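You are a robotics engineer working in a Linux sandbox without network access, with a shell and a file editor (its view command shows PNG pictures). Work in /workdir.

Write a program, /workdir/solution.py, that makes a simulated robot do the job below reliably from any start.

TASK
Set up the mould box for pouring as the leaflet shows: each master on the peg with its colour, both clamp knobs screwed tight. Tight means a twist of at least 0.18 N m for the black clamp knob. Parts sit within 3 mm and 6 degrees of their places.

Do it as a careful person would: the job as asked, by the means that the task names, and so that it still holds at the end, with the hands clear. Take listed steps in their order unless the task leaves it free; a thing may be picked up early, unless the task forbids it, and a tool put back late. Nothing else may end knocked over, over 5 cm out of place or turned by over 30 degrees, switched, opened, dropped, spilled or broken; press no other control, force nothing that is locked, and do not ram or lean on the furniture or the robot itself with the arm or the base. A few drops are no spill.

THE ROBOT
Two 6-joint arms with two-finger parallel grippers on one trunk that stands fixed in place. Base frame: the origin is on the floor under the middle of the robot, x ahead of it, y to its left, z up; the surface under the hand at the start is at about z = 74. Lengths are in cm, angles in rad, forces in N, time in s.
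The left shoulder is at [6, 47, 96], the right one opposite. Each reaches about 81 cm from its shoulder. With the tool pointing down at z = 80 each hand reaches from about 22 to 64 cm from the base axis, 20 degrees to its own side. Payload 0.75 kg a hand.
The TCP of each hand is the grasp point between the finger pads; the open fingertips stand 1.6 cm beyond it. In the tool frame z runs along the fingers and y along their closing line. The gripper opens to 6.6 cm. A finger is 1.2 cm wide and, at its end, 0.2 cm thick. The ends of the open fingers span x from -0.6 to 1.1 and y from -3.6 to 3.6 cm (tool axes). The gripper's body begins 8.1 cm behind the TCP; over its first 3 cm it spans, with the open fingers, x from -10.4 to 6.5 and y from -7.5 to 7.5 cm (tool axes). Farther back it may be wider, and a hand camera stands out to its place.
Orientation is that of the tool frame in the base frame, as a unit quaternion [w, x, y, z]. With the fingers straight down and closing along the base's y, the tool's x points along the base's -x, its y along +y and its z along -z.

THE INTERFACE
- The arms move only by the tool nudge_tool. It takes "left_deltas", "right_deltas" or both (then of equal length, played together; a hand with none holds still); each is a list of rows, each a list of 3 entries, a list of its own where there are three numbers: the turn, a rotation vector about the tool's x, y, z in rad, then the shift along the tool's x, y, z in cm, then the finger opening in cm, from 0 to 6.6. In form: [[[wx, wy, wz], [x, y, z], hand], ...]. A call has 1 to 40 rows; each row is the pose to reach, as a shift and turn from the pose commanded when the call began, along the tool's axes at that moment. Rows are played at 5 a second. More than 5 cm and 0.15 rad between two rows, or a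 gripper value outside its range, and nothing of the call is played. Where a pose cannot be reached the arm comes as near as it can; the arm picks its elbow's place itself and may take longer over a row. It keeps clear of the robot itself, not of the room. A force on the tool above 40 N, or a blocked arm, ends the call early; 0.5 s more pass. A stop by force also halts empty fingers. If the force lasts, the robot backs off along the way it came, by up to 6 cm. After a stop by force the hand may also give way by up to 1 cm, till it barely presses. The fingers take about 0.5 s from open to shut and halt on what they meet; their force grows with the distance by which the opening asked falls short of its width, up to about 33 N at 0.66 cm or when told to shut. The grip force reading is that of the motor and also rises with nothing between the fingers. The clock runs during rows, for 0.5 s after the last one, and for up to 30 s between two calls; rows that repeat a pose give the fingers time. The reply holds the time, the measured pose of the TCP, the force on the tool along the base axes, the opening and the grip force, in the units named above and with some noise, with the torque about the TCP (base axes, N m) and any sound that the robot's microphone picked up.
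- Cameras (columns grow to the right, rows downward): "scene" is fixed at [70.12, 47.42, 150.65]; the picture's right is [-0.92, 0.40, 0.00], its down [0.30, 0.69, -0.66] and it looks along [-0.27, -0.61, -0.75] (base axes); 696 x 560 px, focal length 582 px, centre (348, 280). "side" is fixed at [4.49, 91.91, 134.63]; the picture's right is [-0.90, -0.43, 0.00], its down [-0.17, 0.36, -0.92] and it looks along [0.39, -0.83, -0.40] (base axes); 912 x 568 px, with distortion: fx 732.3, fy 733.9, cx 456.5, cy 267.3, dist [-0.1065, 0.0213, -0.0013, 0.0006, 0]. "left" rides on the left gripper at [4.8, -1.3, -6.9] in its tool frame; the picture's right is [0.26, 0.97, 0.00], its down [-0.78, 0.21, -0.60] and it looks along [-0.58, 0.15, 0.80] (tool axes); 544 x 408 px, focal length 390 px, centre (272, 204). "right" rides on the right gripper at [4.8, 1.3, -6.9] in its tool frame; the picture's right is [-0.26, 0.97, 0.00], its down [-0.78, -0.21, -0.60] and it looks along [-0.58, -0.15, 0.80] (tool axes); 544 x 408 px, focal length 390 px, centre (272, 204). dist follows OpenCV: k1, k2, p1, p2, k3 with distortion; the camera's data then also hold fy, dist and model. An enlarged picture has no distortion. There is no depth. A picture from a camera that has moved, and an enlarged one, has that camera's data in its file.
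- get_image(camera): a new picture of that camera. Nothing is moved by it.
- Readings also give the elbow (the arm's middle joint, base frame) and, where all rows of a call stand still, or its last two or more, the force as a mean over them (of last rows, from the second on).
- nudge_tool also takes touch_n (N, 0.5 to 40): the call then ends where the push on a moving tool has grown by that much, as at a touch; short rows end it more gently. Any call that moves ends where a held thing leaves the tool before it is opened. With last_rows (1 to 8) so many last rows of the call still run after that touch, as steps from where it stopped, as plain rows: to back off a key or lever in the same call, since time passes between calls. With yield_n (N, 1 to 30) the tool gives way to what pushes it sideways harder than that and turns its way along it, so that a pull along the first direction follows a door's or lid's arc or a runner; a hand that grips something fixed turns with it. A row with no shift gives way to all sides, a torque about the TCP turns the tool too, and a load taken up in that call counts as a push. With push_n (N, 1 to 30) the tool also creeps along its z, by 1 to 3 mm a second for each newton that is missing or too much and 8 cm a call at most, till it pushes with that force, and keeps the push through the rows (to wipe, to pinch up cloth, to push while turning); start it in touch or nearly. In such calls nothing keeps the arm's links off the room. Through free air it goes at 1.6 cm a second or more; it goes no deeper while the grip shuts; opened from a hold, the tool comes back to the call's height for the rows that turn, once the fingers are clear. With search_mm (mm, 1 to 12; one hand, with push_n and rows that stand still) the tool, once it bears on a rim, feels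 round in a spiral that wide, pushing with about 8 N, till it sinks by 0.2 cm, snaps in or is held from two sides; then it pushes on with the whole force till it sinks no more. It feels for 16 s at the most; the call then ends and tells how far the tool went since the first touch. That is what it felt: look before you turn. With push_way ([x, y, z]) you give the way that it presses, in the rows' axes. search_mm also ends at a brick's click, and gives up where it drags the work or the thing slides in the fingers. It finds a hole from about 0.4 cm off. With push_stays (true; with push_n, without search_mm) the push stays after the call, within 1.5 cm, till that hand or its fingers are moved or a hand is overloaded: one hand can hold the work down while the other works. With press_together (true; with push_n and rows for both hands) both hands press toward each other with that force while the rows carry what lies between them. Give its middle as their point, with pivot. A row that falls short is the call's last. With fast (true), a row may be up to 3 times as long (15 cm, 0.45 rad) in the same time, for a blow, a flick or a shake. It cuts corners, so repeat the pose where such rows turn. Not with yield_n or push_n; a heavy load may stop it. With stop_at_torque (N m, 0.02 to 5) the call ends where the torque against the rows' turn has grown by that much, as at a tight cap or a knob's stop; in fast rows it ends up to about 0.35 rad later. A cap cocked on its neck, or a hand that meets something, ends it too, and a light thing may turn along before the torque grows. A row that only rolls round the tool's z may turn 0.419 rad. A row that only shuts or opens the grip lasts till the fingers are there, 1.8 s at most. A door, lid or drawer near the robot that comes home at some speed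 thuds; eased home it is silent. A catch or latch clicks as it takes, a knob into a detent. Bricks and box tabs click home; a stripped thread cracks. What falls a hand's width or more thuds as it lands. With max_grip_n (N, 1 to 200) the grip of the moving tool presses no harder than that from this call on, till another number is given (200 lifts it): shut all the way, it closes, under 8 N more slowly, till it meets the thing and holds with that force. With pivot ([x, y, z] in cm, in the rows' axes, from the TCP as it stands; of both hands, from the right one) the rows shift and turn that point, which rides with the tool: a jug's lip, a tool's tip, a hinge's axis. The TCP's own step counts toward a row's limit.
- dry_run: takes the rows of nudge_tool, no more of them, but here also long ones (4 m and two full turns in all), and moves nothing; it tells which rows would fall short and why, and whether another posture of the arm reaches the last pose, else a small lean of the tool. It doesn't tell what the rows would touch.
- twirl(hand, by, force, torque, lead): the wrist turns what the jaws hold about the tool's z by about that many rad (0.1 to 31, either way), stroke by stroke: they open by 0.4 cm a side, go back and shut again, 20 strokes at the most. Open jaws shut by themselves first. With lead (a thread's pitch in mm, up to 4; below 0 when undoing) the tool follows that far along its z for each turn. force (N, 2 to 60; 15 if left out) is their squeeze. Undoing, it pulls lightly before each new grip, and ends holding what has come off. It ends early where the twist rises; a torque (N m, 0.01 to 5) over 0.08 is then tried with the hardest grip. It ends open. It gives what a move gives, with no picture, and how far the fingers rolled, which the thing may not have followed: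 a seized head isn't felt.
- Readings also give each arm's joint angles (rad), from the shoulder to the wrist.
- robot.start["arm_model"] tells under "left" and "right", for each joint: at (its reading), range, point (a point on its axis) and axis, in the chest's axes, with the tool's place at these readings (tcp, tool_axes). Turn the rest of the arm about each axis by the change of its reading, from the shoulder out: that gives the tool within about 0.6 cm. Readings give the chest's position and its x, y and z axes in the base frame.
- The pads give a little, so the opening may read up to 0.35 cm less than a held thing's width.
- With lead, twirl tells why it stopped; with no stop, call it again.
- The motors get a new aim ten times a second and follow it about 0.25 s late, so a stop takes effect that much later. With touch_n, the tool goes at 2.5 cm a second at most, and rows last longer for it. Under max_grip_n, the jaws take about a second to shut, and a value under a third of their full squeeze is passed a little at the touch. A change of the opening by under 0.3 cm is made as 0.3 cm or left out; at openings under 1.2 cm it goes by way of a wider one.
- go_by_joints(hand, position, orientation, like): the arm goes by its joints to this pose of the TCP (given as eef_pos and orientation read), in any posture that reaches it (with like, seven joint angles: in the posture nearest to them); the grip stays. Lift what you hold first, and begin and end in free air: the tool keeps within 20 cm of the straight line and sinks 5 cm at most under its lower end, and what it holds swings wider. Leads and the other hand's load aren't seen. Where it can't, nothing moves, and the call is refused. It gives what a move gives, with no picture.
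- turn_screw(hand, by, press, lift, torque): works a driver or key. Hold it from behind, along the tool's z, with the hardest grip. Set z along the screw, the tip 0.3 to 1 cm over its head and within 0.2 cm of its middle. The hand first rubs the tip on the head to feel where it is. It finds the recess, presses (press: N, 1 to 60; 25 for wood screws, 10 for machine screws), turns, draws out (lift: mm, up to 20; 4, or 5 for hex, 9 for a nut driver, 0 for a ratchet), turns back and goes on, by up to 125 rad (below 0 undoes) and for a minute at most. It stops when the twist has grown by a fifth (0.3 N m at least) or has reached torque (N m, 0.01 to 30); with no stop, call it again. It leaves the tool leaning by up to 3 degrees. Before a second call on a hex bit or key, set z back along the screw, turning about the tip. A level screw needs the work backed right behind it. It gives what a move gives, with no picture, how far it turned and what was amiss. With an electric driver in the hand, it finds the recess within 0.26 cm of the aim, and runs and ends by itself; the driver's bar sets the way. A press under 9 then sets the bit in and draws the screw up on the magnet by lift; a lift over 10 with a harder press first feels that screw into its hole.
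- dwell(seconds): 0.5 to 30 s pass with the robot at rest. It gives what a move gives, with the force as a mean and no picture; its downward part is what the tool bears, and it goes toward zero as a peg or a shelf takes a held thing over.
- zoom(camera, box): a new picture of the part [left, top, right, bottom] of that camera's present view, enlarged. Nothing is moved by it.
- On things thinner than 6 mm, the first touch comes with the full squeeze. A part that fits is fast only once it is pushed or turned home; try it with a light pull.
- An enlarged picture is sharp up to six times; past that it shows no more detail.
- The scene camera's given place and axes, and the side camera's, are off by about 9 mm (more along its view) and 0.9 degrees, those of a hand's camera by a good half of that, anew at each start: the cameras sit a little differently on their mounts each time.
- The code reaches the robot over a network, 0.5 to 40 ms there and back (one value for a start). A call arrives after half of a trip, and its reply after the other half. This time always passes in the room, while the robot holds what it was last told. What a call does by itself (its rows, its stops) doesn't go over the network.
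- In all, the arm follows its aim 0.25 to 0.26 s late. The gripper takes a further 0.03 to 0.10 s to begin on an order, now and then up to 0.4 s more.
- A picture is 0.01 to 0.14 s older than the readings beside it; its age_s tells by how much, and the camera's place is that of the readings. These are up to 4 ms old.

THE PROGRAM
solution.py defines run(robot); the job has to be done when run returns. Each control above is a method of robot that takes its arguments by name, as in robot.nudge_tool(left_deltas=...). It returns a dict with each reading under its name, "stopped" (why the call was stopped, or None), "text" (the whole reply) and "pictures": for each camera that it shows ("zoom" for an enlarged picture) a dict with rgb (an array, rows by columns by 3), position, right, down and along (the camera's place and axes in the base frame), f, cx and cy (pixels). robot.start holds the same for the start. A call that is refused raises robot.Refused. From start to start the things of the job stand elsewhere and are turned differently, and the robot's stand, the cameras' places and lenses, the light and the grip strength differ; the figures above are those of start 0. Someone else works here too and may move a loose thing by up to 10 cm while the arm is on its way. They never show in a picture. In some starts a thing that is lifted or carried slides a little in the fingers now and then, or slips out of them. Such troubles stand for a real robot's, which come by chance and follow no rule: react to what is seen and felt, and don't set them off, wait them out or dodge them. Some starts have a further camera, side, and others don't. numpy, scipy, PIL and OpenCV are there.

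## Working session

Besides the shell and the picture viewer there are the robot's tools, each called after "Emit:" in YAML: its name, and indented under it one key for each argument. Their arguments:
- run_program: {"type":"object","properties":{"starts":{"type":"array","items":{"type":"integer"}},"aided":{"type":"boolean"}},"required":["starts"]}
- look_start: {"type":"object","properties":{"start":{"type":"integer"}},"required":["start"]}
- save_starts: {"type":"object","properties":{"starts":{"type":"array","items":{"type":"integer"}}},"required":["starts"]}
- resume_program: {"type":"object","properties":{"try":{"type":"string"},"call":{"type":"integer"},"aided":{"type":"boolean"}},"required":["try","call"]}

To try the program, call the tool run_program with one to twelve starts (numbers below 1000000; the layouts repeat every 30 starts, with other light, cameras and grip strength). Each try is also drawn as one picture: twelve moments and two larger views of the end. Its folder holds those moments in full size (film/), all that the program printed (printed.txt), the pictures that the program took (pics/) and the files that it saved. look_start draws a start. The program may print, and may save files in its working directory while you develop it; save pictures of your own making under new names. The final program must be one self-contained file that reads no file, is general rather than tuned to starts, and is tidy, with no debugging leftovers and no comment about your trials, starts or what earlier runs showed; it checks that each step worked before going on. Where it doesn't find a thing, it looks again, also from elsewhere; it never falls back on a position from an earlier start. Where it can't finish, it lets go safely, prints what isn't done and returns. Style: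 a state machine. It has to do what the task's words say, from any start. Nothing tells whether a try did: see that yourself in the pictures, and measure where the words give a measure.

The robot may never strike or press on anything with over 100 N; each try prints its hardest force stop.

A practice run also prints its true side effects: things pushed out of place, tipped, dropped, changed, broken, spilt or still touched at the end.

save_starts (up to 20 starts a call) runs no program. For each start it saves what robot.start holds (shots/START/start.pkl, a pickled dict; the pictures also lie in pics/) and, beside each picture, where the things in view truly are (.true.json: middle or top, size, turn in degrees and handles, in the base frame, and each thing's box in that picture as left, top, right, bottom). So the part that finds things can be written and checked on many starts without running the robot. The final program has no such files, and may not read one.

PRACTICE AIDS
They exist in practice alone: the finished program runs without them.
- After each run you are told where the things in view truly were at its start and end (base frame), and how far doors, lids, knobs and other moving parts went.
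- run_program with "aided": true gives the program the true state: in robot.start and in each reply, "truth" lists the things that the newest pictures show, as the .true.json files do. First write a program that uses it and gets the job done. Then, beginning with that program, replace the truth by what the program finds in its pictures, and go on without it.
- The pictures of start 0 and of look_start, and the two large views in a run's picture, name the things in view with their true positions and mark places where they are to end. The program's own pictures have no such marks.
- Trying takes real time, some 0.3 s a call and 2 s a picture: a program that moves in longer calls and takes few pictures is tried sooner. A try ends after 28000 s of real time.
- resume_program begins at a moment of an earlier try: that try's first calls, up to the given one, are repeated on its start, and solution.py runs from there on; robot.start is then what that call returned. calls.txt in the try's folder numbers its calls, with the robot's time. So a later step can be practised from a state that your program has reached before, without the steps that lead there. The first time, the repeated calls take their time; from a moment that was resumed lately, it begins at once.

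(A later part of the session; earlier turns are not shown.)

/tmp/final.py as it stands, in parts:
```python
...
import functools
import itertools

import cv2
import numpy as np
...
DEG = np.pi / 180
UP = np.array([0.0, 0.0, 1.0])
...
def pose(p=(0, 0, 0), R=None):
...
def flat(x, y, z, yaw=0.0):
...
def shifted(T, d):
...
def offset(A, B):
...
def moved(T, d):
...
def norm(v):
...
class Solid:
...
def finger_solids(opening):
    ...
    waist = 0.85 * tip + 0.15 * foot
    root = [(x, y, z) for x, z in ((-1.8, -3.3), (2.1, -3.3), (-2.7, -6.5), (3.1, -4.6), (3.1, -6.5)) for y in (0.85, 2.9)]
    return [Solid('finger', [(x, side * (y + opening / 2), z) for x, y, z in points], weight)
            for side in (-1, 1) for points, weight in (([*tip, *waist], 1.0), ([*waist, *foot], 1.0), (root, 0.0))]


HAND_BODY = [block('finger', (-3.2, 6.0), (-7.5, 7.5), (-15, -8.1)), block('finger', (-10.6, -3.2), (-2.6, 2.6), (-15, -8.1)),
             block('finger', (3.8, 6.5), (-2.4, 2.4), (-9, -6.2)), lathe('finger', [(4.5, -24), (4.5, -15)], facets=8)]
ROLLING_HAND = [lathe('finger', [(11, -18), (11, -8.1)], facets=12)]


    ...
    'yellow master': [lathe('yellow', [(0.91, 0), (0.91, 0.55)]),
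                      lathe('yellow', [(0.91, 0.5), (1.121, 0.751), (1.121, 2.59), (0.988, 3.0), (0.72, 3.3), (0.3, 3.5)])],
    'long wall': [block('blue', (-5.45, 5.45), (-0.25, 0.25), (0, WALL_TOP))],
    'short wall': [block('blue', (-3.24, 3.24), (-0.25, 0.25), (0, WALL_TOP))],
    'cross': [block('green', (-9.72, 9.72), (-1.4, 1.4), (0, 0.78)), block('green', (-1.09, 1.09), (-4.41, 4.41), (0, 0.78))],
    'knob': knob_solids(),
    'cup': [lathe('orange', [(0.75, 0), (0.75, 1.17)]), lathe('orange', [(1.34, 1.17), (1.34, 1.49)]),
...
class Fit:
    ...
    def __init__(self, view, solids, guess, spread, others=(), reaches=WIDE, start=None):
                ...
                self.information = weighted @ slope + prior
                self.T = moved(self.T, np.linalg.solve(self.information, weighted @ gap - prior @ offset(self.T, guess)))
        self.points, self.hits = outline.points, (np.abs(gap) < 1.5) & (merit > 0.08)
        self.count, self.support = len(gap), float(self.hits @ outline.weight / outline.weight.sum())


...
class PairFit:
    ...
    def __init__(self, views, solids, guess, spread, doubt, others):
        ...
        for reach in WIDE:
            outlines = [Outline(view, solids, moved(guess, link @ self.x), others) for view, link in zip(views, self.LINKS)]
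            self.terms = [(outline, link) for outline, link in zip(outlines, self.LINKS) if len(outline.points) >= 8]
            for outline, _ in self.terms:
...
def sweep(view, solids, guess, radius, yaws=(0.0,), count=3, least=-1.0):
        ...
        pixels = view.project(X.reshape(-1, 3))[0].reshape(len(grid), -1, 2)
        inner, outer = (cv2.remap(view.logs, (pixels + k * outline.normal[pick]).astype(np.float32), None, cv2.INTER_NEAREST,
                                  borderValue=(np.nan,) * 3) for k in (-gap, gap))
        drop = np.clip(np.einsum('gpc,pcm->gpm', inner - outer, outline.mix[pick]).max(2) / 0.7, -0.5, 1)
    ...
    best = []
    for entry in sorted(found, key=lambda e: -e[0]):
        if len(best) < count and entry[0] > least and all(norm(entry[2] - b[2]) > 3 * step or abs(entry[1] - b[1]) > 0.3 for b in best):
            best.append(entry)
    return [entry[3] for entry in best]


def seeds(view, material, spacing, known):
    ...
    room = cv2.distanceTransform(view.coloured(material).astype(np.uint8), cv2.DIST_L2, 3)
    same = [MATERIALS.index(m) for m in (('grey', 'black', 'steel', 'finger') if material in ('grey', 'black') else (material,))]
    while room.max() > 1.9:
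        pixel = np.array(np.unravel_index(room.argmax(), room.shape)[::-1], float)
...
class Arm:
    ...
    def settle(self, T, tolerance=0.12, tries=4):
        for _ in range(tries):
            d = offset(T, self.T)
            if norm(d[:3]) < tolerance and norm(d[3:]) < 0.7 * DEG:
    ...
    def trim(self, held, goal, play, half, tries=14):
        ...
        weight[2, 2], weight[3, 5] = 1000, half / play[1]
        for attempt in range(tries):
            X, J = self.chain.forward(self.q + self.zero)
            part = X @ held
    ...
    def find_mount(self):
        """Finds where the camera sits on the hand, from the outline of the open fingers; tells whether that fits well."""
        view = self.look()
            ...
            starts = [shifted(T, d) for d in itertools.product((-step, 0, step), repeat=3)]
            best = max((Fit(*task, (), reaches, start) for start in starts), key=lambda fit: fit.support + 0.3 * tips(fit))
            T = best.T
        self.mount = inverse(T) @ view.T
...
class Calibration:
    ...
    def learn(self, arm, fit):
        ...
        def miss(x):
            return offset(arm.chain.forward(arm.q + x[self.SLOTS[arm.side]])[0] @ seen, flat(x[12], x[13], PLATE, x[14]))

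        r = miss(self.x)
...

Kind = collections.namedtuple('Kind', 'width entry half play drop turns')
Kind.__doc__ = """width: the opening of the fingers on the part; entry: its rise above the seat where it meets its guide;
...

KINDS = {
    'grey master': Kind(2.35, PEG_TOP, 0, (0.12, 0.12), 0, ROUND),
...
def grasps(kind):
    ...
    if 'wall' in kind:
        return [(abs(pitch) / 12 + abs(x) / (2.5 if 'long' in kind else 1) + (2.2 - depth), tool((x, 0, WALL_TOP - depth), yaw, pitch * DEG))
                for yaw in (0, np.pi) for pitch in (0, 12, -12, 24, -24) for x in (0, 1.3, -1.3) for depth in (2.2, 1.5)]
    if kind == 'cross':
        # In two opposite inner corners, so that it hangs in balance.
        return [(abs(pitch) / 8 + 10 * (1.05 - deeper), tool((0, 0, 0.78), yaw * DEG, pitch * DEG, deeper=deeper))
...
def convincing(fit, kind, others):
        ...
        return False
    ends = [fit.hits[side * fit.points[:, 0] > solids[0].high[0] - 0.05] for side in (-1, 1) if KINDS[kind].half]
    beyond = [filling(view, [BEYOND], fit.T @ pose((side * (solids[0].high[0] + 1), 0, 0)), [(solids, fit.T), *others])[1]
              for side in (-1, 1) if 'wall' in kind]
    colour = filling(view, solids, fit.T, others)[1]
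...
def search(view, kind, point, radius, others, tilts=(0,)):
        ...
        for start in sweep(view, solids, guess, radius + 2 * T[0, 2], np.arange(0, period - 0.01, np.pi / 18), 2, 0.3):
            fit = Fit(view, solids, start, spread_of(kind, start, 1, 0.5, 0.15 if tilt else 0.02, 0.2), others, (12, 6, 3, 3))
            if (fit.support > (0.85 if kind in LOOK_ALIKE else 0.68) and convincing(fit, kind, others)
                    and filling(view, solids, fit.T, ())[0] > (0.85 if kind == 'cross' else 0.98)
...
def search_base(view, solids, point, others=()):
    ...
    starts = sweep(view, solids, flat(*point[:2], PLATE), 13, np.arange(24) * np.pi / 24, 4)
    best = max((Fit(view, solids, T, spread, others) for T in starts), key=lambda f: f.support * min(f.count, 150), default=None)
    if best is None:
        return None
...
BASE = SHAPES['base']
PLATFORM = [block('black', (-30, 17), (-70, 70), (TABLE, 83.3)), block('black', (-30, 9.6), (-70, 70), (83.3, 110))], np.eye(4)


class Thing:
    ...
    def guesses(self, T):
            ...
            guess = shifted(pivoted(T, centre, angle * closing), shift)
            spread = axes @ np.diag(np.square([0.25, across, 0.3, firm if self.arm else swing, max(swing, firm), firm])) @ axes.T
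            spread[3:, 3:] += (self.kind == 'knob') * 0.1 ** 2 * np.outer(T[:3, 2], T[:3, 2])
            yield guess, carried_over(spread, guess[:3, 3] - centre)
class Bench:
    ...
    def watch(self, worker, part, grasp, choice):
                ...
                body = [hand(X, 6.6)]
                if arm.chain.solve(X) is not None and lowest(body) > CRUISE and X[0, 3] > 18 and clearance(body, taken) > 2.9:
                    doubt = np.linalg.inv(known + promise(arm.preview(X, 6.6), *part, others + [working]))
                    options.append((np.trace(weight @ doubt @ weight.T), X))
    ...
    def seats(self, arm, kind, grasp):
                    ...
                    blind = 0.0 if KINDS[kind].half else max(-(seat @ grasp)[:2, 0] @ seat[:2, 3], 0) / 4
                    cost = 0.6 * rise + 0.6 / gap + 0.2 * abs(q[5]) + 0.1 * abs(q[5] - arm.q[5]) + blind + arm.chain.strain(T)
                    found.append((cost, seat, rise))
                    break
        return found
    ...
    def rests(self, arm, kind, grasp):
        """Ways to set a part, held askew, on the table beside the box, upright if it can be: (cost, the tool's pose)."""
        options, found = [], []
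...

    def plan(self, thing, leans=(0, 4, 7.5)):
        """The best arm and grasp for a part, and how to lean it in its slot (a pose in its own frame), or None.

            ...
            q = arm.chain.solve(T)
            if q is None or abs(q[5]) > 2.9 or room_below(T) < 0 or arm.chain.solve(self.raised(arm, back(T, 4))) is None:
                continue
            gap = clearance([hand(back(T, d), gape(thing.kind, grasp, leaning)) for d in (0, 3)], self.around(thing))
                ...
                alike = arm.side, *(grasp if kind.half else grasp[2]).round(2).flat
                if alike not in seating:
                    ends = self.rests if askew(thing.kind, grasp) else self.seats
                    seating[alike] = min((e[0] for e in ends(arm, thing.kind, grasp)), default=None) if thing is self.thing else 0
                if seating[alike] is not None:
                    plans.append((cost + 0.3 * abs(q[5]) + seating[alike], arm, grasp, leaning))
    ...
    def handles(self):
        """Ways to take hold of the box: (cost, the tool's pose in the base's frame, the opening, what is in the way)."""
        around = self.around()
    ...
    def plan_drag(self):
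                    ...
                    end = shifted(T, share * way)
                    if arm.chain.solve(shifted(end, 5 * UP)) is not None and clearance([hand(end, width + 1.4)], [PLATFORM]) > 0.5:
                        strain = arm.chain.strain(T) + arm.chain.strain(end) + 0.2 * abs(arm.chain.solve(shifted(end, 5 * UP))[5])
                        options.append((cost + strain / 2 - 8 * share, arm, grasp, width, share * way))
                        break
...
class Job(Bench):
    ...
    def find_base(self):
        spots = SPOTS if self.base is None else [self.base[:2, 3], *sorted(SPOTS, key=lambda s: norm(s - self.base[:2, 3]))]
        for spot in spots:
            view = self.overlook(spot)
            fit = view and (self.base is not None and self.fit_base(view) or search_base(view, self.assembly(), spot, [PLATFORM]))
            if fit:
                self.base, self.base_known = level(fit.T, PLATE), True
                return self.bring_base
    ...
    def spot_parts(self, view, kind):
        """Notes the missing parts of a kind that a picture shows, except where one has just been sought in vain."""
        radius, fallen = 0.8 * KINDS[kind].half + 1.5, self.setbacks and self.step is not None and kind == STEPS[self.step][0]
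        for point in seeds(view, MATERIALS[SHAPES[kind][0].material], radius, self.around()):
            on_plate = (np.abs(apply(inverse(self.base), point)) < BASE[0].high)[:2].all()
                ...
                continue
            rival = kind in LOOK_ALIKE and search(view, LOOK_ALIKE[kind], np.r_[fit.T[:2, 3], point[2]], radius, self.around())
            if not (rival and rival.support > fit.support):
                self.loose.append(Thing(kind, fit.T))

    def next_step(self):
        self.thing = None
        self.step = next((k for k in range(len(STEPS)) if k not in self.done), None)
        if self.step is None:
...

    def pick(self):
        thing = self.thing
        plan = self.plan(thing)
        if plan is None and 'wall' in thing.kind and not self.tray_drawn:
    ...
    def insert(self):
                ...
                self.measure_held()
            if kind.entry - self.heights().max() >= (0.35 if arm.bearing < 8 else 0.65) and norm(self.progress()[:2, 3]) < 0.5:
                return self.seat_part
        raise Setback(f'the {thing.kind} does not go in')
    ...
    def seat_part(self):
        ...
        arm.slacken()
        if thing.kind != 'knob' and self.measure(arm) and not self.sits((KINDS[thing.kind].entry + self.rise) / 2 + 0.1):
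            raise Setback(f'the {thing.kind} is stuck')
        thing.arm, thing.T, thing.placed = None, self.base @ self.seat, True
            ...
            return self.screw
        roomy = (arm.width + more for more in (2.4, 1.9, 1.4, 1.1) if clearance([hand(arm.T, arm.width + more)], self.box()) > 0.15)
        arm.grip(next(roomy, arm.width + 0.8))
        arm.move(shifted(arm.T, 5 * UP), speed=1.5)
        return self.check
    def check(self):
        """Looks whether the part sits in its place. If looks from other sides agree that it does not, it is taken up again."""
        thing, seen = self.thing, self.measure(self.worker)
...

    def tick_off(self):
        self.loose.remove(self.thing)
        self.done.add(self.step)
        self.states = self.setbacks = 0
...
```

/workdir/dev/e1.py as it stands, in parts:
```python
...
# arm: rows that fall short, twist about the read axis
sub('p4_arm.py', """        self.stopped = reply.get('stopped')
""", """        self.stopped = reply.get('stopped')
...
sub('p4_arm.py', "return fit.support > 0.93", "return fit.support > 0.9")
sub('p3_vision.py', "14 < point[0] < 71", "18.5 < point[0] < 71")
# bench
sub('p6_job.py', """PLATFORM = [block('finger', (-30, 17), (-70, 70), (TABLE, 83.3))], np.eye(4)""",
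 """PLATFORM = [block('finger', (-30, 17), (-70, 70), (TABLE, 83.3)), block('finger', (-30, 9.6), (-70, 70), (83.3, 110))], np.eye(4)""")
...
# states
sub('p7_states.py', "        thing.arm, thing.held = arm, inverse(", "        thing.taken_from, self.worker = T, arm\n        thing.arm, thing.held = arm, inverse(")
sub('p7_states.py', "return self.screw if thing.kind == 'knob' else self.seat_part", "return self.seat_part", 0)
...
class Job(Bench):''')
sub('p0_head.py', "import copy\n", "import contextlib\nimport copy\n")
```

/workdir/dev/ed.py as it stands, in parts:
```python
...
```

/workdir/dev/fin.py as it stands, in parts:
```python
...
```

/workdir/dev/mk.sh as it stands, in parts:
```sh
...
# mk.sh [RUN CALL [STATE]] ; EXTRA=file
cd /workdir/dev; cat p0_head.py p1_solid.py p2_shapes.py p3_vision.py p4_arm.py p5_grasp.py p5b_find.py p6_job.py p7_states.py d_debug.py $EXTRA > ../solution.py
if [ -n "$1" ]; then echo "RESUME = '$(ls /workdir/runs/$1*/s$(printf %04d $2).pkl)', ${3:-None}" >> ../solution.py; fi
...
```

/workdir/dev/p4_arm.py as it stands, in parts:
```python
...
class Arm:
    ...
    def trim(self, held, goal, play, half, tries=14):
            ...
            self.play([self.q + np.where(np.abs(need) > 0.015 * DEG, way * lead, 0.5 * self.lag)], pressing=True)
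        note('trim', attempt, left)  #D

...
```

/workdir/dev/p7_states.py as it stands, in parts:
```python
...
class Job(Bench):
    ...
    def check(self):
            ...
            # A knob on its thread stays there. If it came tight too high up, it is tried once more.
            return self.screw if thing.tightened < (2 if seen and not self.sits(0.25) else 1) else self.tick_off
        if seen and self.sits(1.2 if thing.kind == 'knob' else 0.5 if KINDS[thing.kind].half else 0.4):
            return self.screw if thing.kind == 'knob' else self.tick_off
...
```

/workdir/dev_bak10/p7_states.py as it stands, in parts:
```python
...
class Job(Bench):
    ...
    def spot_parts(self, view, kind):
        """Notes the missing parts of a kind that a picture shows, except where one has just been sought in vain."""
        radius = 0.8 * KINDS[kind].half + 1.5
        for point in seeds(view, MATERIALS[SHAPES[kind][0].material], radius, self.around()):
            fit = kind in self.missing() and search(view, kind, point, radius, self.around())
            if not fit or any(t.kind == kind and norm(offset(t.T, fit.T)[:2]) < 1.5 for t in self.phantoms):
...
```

```bash
cd /workdir/dev; python3 - <<'E'
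from ed import *
P2,P3,P4,P5,P5b,P6,P7='p2_shapes.py','p3_vision.py','p4_arm.py','p5_grasp.py','p5b_find.py','p6_job.py','p7_states.py'
sub(P2,"(3.1, -4.6), (3.1, -6.5)) for y in (0.85, 2.9)]","(3.1, -4.6), (3.1, -6.5))\n            for y in (0.85, 2.9)]")
sub(P2,"""HAND_BODY = [block('finger', (-3.2, 6.0), (-7.5, 7.5), (-15, -8.1)), block('finger', (-10.6, -3.2), (-2.6, 2.6), (-15, -8.1)),
             block('finger', (3.8, 6.5), (-2.4, 2.4), (-9, -6.2)), lathe(""","""HAND_BODY = [block('finger', (-3.2, 6.0), (-7.5, 7.5), (-15, -8.1)),
             block('finger', (-10.6, -3.2), (-2.6, 2.6), (-15, -8.1)),
             block('finger', (3.8, 6.5), (-2.4, 2.4), (-9, -6.2)),
             lathe(""")
sub(P2,"(0.988, 3.0), (0.72, 3.3), (0.3, 3.5)])],","(0.988, 3.0), (0.72, 3.3),\n                                       (0.3, 3.5)])],")
sub(P2,"(0, 0.78)), block('green', (-1.09","(0, 0.78)),\n              block('green', (-1.09")
sub(P3,"""                self.T = moved(self.T, np.linalg.solve(self.information, weighted @ gap - prior @ offset(self.T, guess)))
""","""                pull = weighted @ gap - prior @ offset(self.T, guess)
                self.T = moved(self.T, np.linalg.solve(self.information, pull))
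""")
sub(P3,"""others) for view, link in zip(views, self.LINKS)]""","""others)
                        for view, link in zip(views, self.LINKS)]""")
sub(P3,"""        inner, outer = (cv2.remap(view.logs, (pixels + k * outline.normal[pick]).astype(np.float32), None, cv2.INTER_NEAREST,
                                  borderValue=""","""        inner, outer = (cv2.remap(view.logs, (pixels + k * outline.normal[pick]).astype(np.float32), None,
                                  cv2.INTER_NEAREST, borderValue=""")
sub(P3,"""    for entry in sorted(found, key=lambda e: -e[0]):
        if len(best) < count and entry[0] > least and all(norm(entry[2] - b[2]) > 3 * step or abs(entry[1] - b[1]) > 0.3 for b in best):
            best.append(entry)
    return [entry[3] for entry in best]
""","""    for score, yaw, shift, T in sorted(found, key=lambda entry: -entry[0]):
        apart = (norm(shift - b[1]) > 3 * step or abs(yaw - b[0]) > 0.3 for b in best)
        if len(best) < count and score > least and all(apart):
            best.append((yaw, shift, T))
    return [T for _, _, T in best]
""")
sub(P3,"""    same = [MATERIALS.index(m) for m in (('grey', 'black', 'steel', 'finger') if material in ('grey', 'black') else (material,))]
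""","""    alike = ('grey', 'black', 'steel', 'finger') if material in ('grey', 'black') else (material,)
    same = [MATERIALS.index(m) for m in alike]
""")
sub(P4,"from the outline of the open fingers; tells whether that fits well.","from the open fingers' outline; tells whether that fits well.")
sub(P4,"""            best = max((Fit(*task, (), reaches, start) for start in starts), key=lambda fit: fit.support + 0.3 * tips(fit))
""","""            fits = [Fit(*task, (), reaches, start) for start in starts]
            best = max(fits, key=lambda fit: fit.support + 0.3 * tips(fit))
""")
sub(P4,"""            return offset(arm.chain.forward(arm.q + x[self.SLOTS[arm.side]])[0] @ seen, flat(x[12], x[13], PLATE, x[14]))
""","""            T = arm.chain.forward(arm.q + x[self.SLOTS[arm.side]])[0]
            return offset(T @ seen, flat(x[12], x[13], PLATE, x[14]))
""")
sub(P4,"        for attempt in range(tries):\n            X, J","        for _ in range(tries):\n            X, J")
sub(P4,"note('trim', attempt, left)","note('trim', _, left)")
s=open(P5).read(); a=s.index("Kind = collections.namedtuple"); b=s.index("KINDS = {")
s=s[:a]+'''
class Kind(typing.NamedTuple):
    """How a kind of part is held and fitted."""

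    width: float  # the opening of the fingers on it
    entry: float  # its rise above the seat where it meets its guide
    half: float   # how far from its middle the guides are; 0 for a round part
    play: tuple   # how far off it still enters, along and across
    drop: float   # how far it may slide home by itself
    turns: tuple  # the turns about the upright that leave it the same


'''+s[b:]
open(P5,'w').write(s)
sub('p0_head.py',"import itertools\n","import itertools\nimport typing\n")
sub(P5,"""(2.2 - depth), tool((x, 0, WALL_TOP - depth), yaw, pitch * DEG))
                for yaw in (0, np.pi) for pitch in (0, 12, -12, 24, -24) for x in (0, 1.3, -1.3) for depth in (2.2, 1.5)]""","""(2.2 - depth),
                 tool((x, 0, WALL_TOP - depth), yaw, pitch * DEG))
                for yaw in (0, np.pi) for pitch in (0, 12, -12, 24, -24)
                for x in (0, 1.3, -1.3) for depth in (2.2, 1.5)]""")
sub(P5b,"""    ends = [fit.hits[side * fit.points[:, 0] > solids[0].high[0] - 0.05] for side in (-1, 1) if KINDS[kind].half]
    beyond = [filling(view, [BEYOND], fit.T @ pose((side * (solids[0].high[0] + 1), 0, 0)), [(solids, fit.T), *others])[1]
""","""    end = solids[0].high[0]
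    ends = [fit.hits[side * fit.points[:, 0] > end - 0.05] for side in (-1, 1) if KINDS[kind].half]
    beyond = [filling(view, [BEYOND], fit.T @ pose((side * (end + 1), 0, 0)), [(solids, fit.T), *others])[1]
""")
sub(P5b,"""            fit = Fit(view, solids, start, spread_of(kind, start, 1, 0.5, 0.15 if tilt else 0.02, 0.2), others, (12, 6, 3, 3))
""","""            spread = spread_of(kind, start, 1, 0.5, 0.15 if tilt else 0.02, 0.2)
            fit = Fit(view, solids, start, spread, others, (12, 6, 3, 3))
""")
sub(P5b,"""    best = max((Fit(view, solids, T, spread, others) for T in starts), key=lambda f: f.support * min(f.count, 150), default=None)
""","""    fits = [Fit(view, solids, T, spread, others) for T in starts]
    best = max(fits, key=lambda fit: fit.support * min(fit.count, 150), default=None)
""")
sub(P6,"(TABLE, 83.3)), block('black', (-30, 9.6)","(TABLE, 83.3)),\n            block('black', (-30, 9.6)")
sub(P6,"""            spread = axes @ np.diag(np.square([0.25, across, 0.3, firm if self.arm else swing, max(swing, firm), firm])) @ axes.T
""","""            sizes = [0.25, across, 0.3, firm if self.arm else swing, max(swing, firm), firm]
            spread = axes @ np.diag(np.square(sizes)) @ axes.T
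""")
sub(P6,"""                if arm.chain.solve(X) is not None and lowest(body) > CRUISE and X[0, 3] > 18 and clearance(body, taken) > 2.9:
""","""                if (arm.chain.solve(X) is not None and lowest(body) > CRUISE and X[0, 3] > 18
                        and clearance(body, taken) > 2.9):
""")
sub(P6,"""                    cost = 0.6 * rise + 0.6 / gap + 0.2 * abs(q[5]) + 0.1 * abs(q[5] - arm.q[5]) + blind + arm.chain.strain(T)
                    found.append((cost, seat, rise))
""","""                    effort = 0.2 * abs(q[5]) + 0.1 * abs(q[5] - arm.q[5]) + arm.chain.strain(T)
                    found.append((0.6 * rise + 0.6 / gap + blind + effort, seat, rise))
""")
sub(P6,"on the table beside the box, upright if it can be: (cost, the tool's pose).","down beside the box, upright if it can be: (cost, the tool's pose).")
sub(P6,"""            if q is None or abs(q[5]) > 2.9 or room_below(T) < 0 or arm.chain.solve(self.raised(arm, back(T, 4))) is None:
""","""            if (q is None or abs(q[5]) > 2.9 or room_below(T) < 0
                    or arm.chain.solve(self.raised(arm, back(T, 4))) is None):
""")
sub(P6,"""                if alike not in seating:
                    ends = self.rests if askew(thing.kind, grasp) else self.seats
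                    seating[alike] = min((e[0] for e in ends(arm, thing.kind, grasp)), default=None) if thing is self.thing else 0
""","""                if alike not in seating:
                    seating[alike] = self.ending(arm, thing.kind, grasp) if thing is self.thing else 0
""")
sub(P6,"""    def plan(self, thing, leans=(0, 4, 7.5)):
""","""    def ending(self, arm, kind, grasp):
        \"\"\"The least cost of seating a part that is held so, or of standing it up; None if there is no way.\"\"\"
        ways = self.rests(arm, kind, grasp) if askew(kind, grasp) else self.seats(arm, kind, grasp)
        return min((way[0] for way in ways), default=None)

    def plan(self, thing, leans=(0, 4, 7.5)):
""")
sub(P6,"the tool's pose in the base's frame, the opening, what is in the way).","the tool's pose in the base's frame, the opening, obstacles).")
sub(P6,"""                    if arm.chain.solve(shifted(end, 5 * UP)) is not None and clearance([hand(end, width + 1.4)], [PLATFORM]) > 0.5:
                        strain = arm.chain.strain(T) + arm.chain.strain(end) + 0.2 * abs(arm.chain.solve(shifted(end, 5 * UP))[5])
""","""                    q = arm.chain.solve(shifted(end, 5 * UP))
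                    if q is not None and clearance([hand(end, width + 1.4)], [PLATFORM]) > 0.5:
                        strain = arm.chain.strain(T) + arm.chain.strain(end) + 0.2 * abs(q[5])
""")
sub(P7,"""        spots = SPOTS if self.base is None else [self.base[:2, 3], *sorted(SPOTS, key=lambda s: norm(s - self.base[:2, 3]))]
        for spot in spots:
            view = self.overlook(spot)
            fit = view and (self.base is not None and self.fit_base(view) or search_base(view, self.assembly(), spot, [PLATFORM]))
            if fit:
""","""        \"\"\"Looks over the table for the base, first where it was last seen.\"\"\"
        last = None if self.base is None else self.base[:2, 3]
        for spot in SPOTS if last is None else [last, *sorted(SPOTS, key=lambda s: norm(s - last))]:
            view = self.overlook(spot)
            if view is None:
                continue
            fit = None if last is None else self.fit_base(view)
            fit = fit or search_base(view, self.assembly(), spot, [PLATFORM])
            if fit:
""")
sub(P7,"""        radius, fallen = 0.8 * KINDS[kind].half + 1.5, self.setbacks and self.step is not None and kind == STEPS[self.step][0]
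""","""        radius = 0.8 * KINDS[kind].half + 1.5
        fallen = self.setbacks and self.step is not None and kind == STEPS[self.step][0]
""")
sub(P7,"""            rival = kind in LOOK_ALIKE and search(view, LOOK_ALIKE[kind], np.r_[fit.T[:2, 3], point[2]], radius, self.around())
""","""            point[:2] = fit.T[:2, 3]
            rival = kind in LOOK_ALIKE and search(view, LOOK_ALIKE[kind], point, radius, self.around())
""")
sub(P7,"""            if kind.entry - self.heights().max() >= (0.35 if arm.bearing < 8 else 0.65) and norm(self.progress()[:2, 3]) < 0.5:
""","""            depth = kind.entry - self.heights().max()
            if depth >= (0.35 if arm.bearing < 8 else 0.65) and norm(self.progress()[:2, 3]) < 0.5:
""")
sub(P7,"""        if thing.kind != 'knob' and self.measure(arm) and not self.sits((KINDS[thing.kind].entry + self.rise) / 2 + 0.1):
""","""        halfway = (KINDS[thing.kind].entry + self.rise) / 2
        if thing.kind != 'knob' and self.measure(arm) and not self.sits(halfway + 0.1):
""")
sub(P7,"""        roomy = (arm.width + more for more in (2.4, 1.9, 1.4, 1.1) if clearance([hand(arm.T, arm.width + more)], self.box()) > 0.15)
        arm.grip(next(roomy, arm.width + 0.8))
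""","""        roomy = (more for more in (2.4, 1.9, 1.4, 1.1) if clearance([hand(arm.T, arm.width + more)], self.box()) > 0.15)
        arm.grip(arm.width + next(roomy, 0.8))
""")
sub(P7,"Looks whether the part sits in its place. If looks from other sides agree that it does not, it is taken up again.","Looks whether the part sits in its place. If looks from several sides deny it, it is taken up again.")
# docstrings for the remaining states
sub(P7,"    def next_step(self):\n",'    def next_step(self):\n        """Turns to the first of the leaflet\'s steps that is still open."""\n')
sub(P7,"    def pick(self):\n",'    def pick(self):\n        """Grips the current part and lifts it out of its tray."""\n')
sub(P7,"    def tick_off(self):\n",'    def tick_off(self):\n        """Counts the current step as done."""\n')
E
python3 fin.py /tmp/final.py; awk 'length>120 {print FNR": "$0}' /tmp/final.py; python3 lint.py /tmp/final.py; grep -nE "note\(|show\(|ROBOT|debug|\bpr\(|\bpo\(|#D" /tmp/final.py; grep -n "#" /tmp/final.py | grep -v -- "-----" | cut -c1-150; python3 -m pycodestyle --max-line-length=120 /tmp/final.py 2>&1 | head
```

```text
undefined {} {}
unused ['run'] []
104:# Each material is told from its surroundings by one of two mixes of log R, G, B that rise by about 1 on it.
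105:# Where two materials meet, the one listed first gives the contrast.
214:# The base's frame: origin in the middle of the plate's top, x from the grey peg to the yellow one.
247:# A part's frame: origin in the middle of its underside, z up, x along its length.
789:            # The waist moves smoothly and the wrist in jerks, so the wrist is used only where needed.
879:            # The errors turn the hand by degrees but shift its fingertips by millimetres only.
920:    width: float  # the opening of the fingers on it
921:    entry: float  # its rise above the seat where it meets its guide
922:    half: float   # how far from its middle the guides are; 0 for a round part
923:    play: tuple   # how far off it still enters, along and across
924:    drop: float   # how far it may slide home by itself
925:    turns: tuple  # the turns about the upright that leave it the same
939:# The leaflet's steps: which part goes where in the base's frame.
998:        # In two opposite inner corners, so that it hangs in balance.
1076:    # Only the pegs' colours tell one end from the other.
1124:            # A wall lies flat between the pads, and can only slide and turn in their plane.
1153:        self.missed, self.in_vain = [], []  # tool poses at which a grasp, or a look, failed
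1198:        aside = norm(T[:2, 3] * [0.5 if 'wall' in self.thing.kind else 1, 1])  # the posts hide a wall's ends
1210:                excess.append(21.5 - T[0, 3])  # the rolling hand needs this room before the robot
1353:            # A lying part looks much the same end for end.
1418:        # From above, a master's disc looks like the master itself, so a part in its place must show from the side.
1468:                    # A part that still lies is stood up best if it points away from the shoulder.
1502:            if gap > (-0.4 if askew(thing.kind, grasp) else 0.2):  # a fallen part may take a squeeze past a post
1527:            way[1] = 0  # straight out from between the trays first
1532:            # A grip bears little torque about the upright, so it should lead the middle of the base.
1552:TRAY_PULL = 3.2            # how far the walls' tray may be drawn nearer
1553:KNOB_GAPE = 5.2            # the opening at which the fingers roll round a knob
1554:GRIPS = (0.2, -1.2, -2.6)  # rolls of the hand that meet the knob's lobes in three different ways
1555:THREAD = 38.0              # how far a knob turns from the thread's start to the cross
1556:AIMS = [[(0, 0), (0, 0), (0, 1.3), (0, -1.3)],    # in each go, where to aim a part, in units of its play
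1559:TIGHT, FIRM = 0.18, 0.37   # N m: the twist asked for, and the reading aimed at, which has the wrist's friction in it
1889:            # A knob on its thread stays there. If it came tight too high up, it is tried once more.
python3.13: No module named pycodestyle
```

```bash
cd /workdir/dev; python3 - <<'E'
from ed import *
sub('p7_states.py',"""            return self.screw if thing.tightened < (2 if seen and not self.sits(0.25) else 1) else self.tick_off
""","""            high = seen and not self.sits(0.25)
            if thing.tightened < (2 if high else 1):
                return self.screw
            if high:
                print('A knob is tight, but seems to sit too high.')
            return self.tick_off
""")
E
python3 fin.py; python3 lint.py; cd ..; python3 -c "import solution; print(solution.KINDS['knob'][:5])"; md5sum solution.py; cp solution.py dev/final_a.py
```

```text
undefined {} {}
unused ['run'] []
(2.9, 1.4000000000000004, 0, (0.1, 0.1), 0)
f425be549e10dec6a264a7650d003685  solution.py
```

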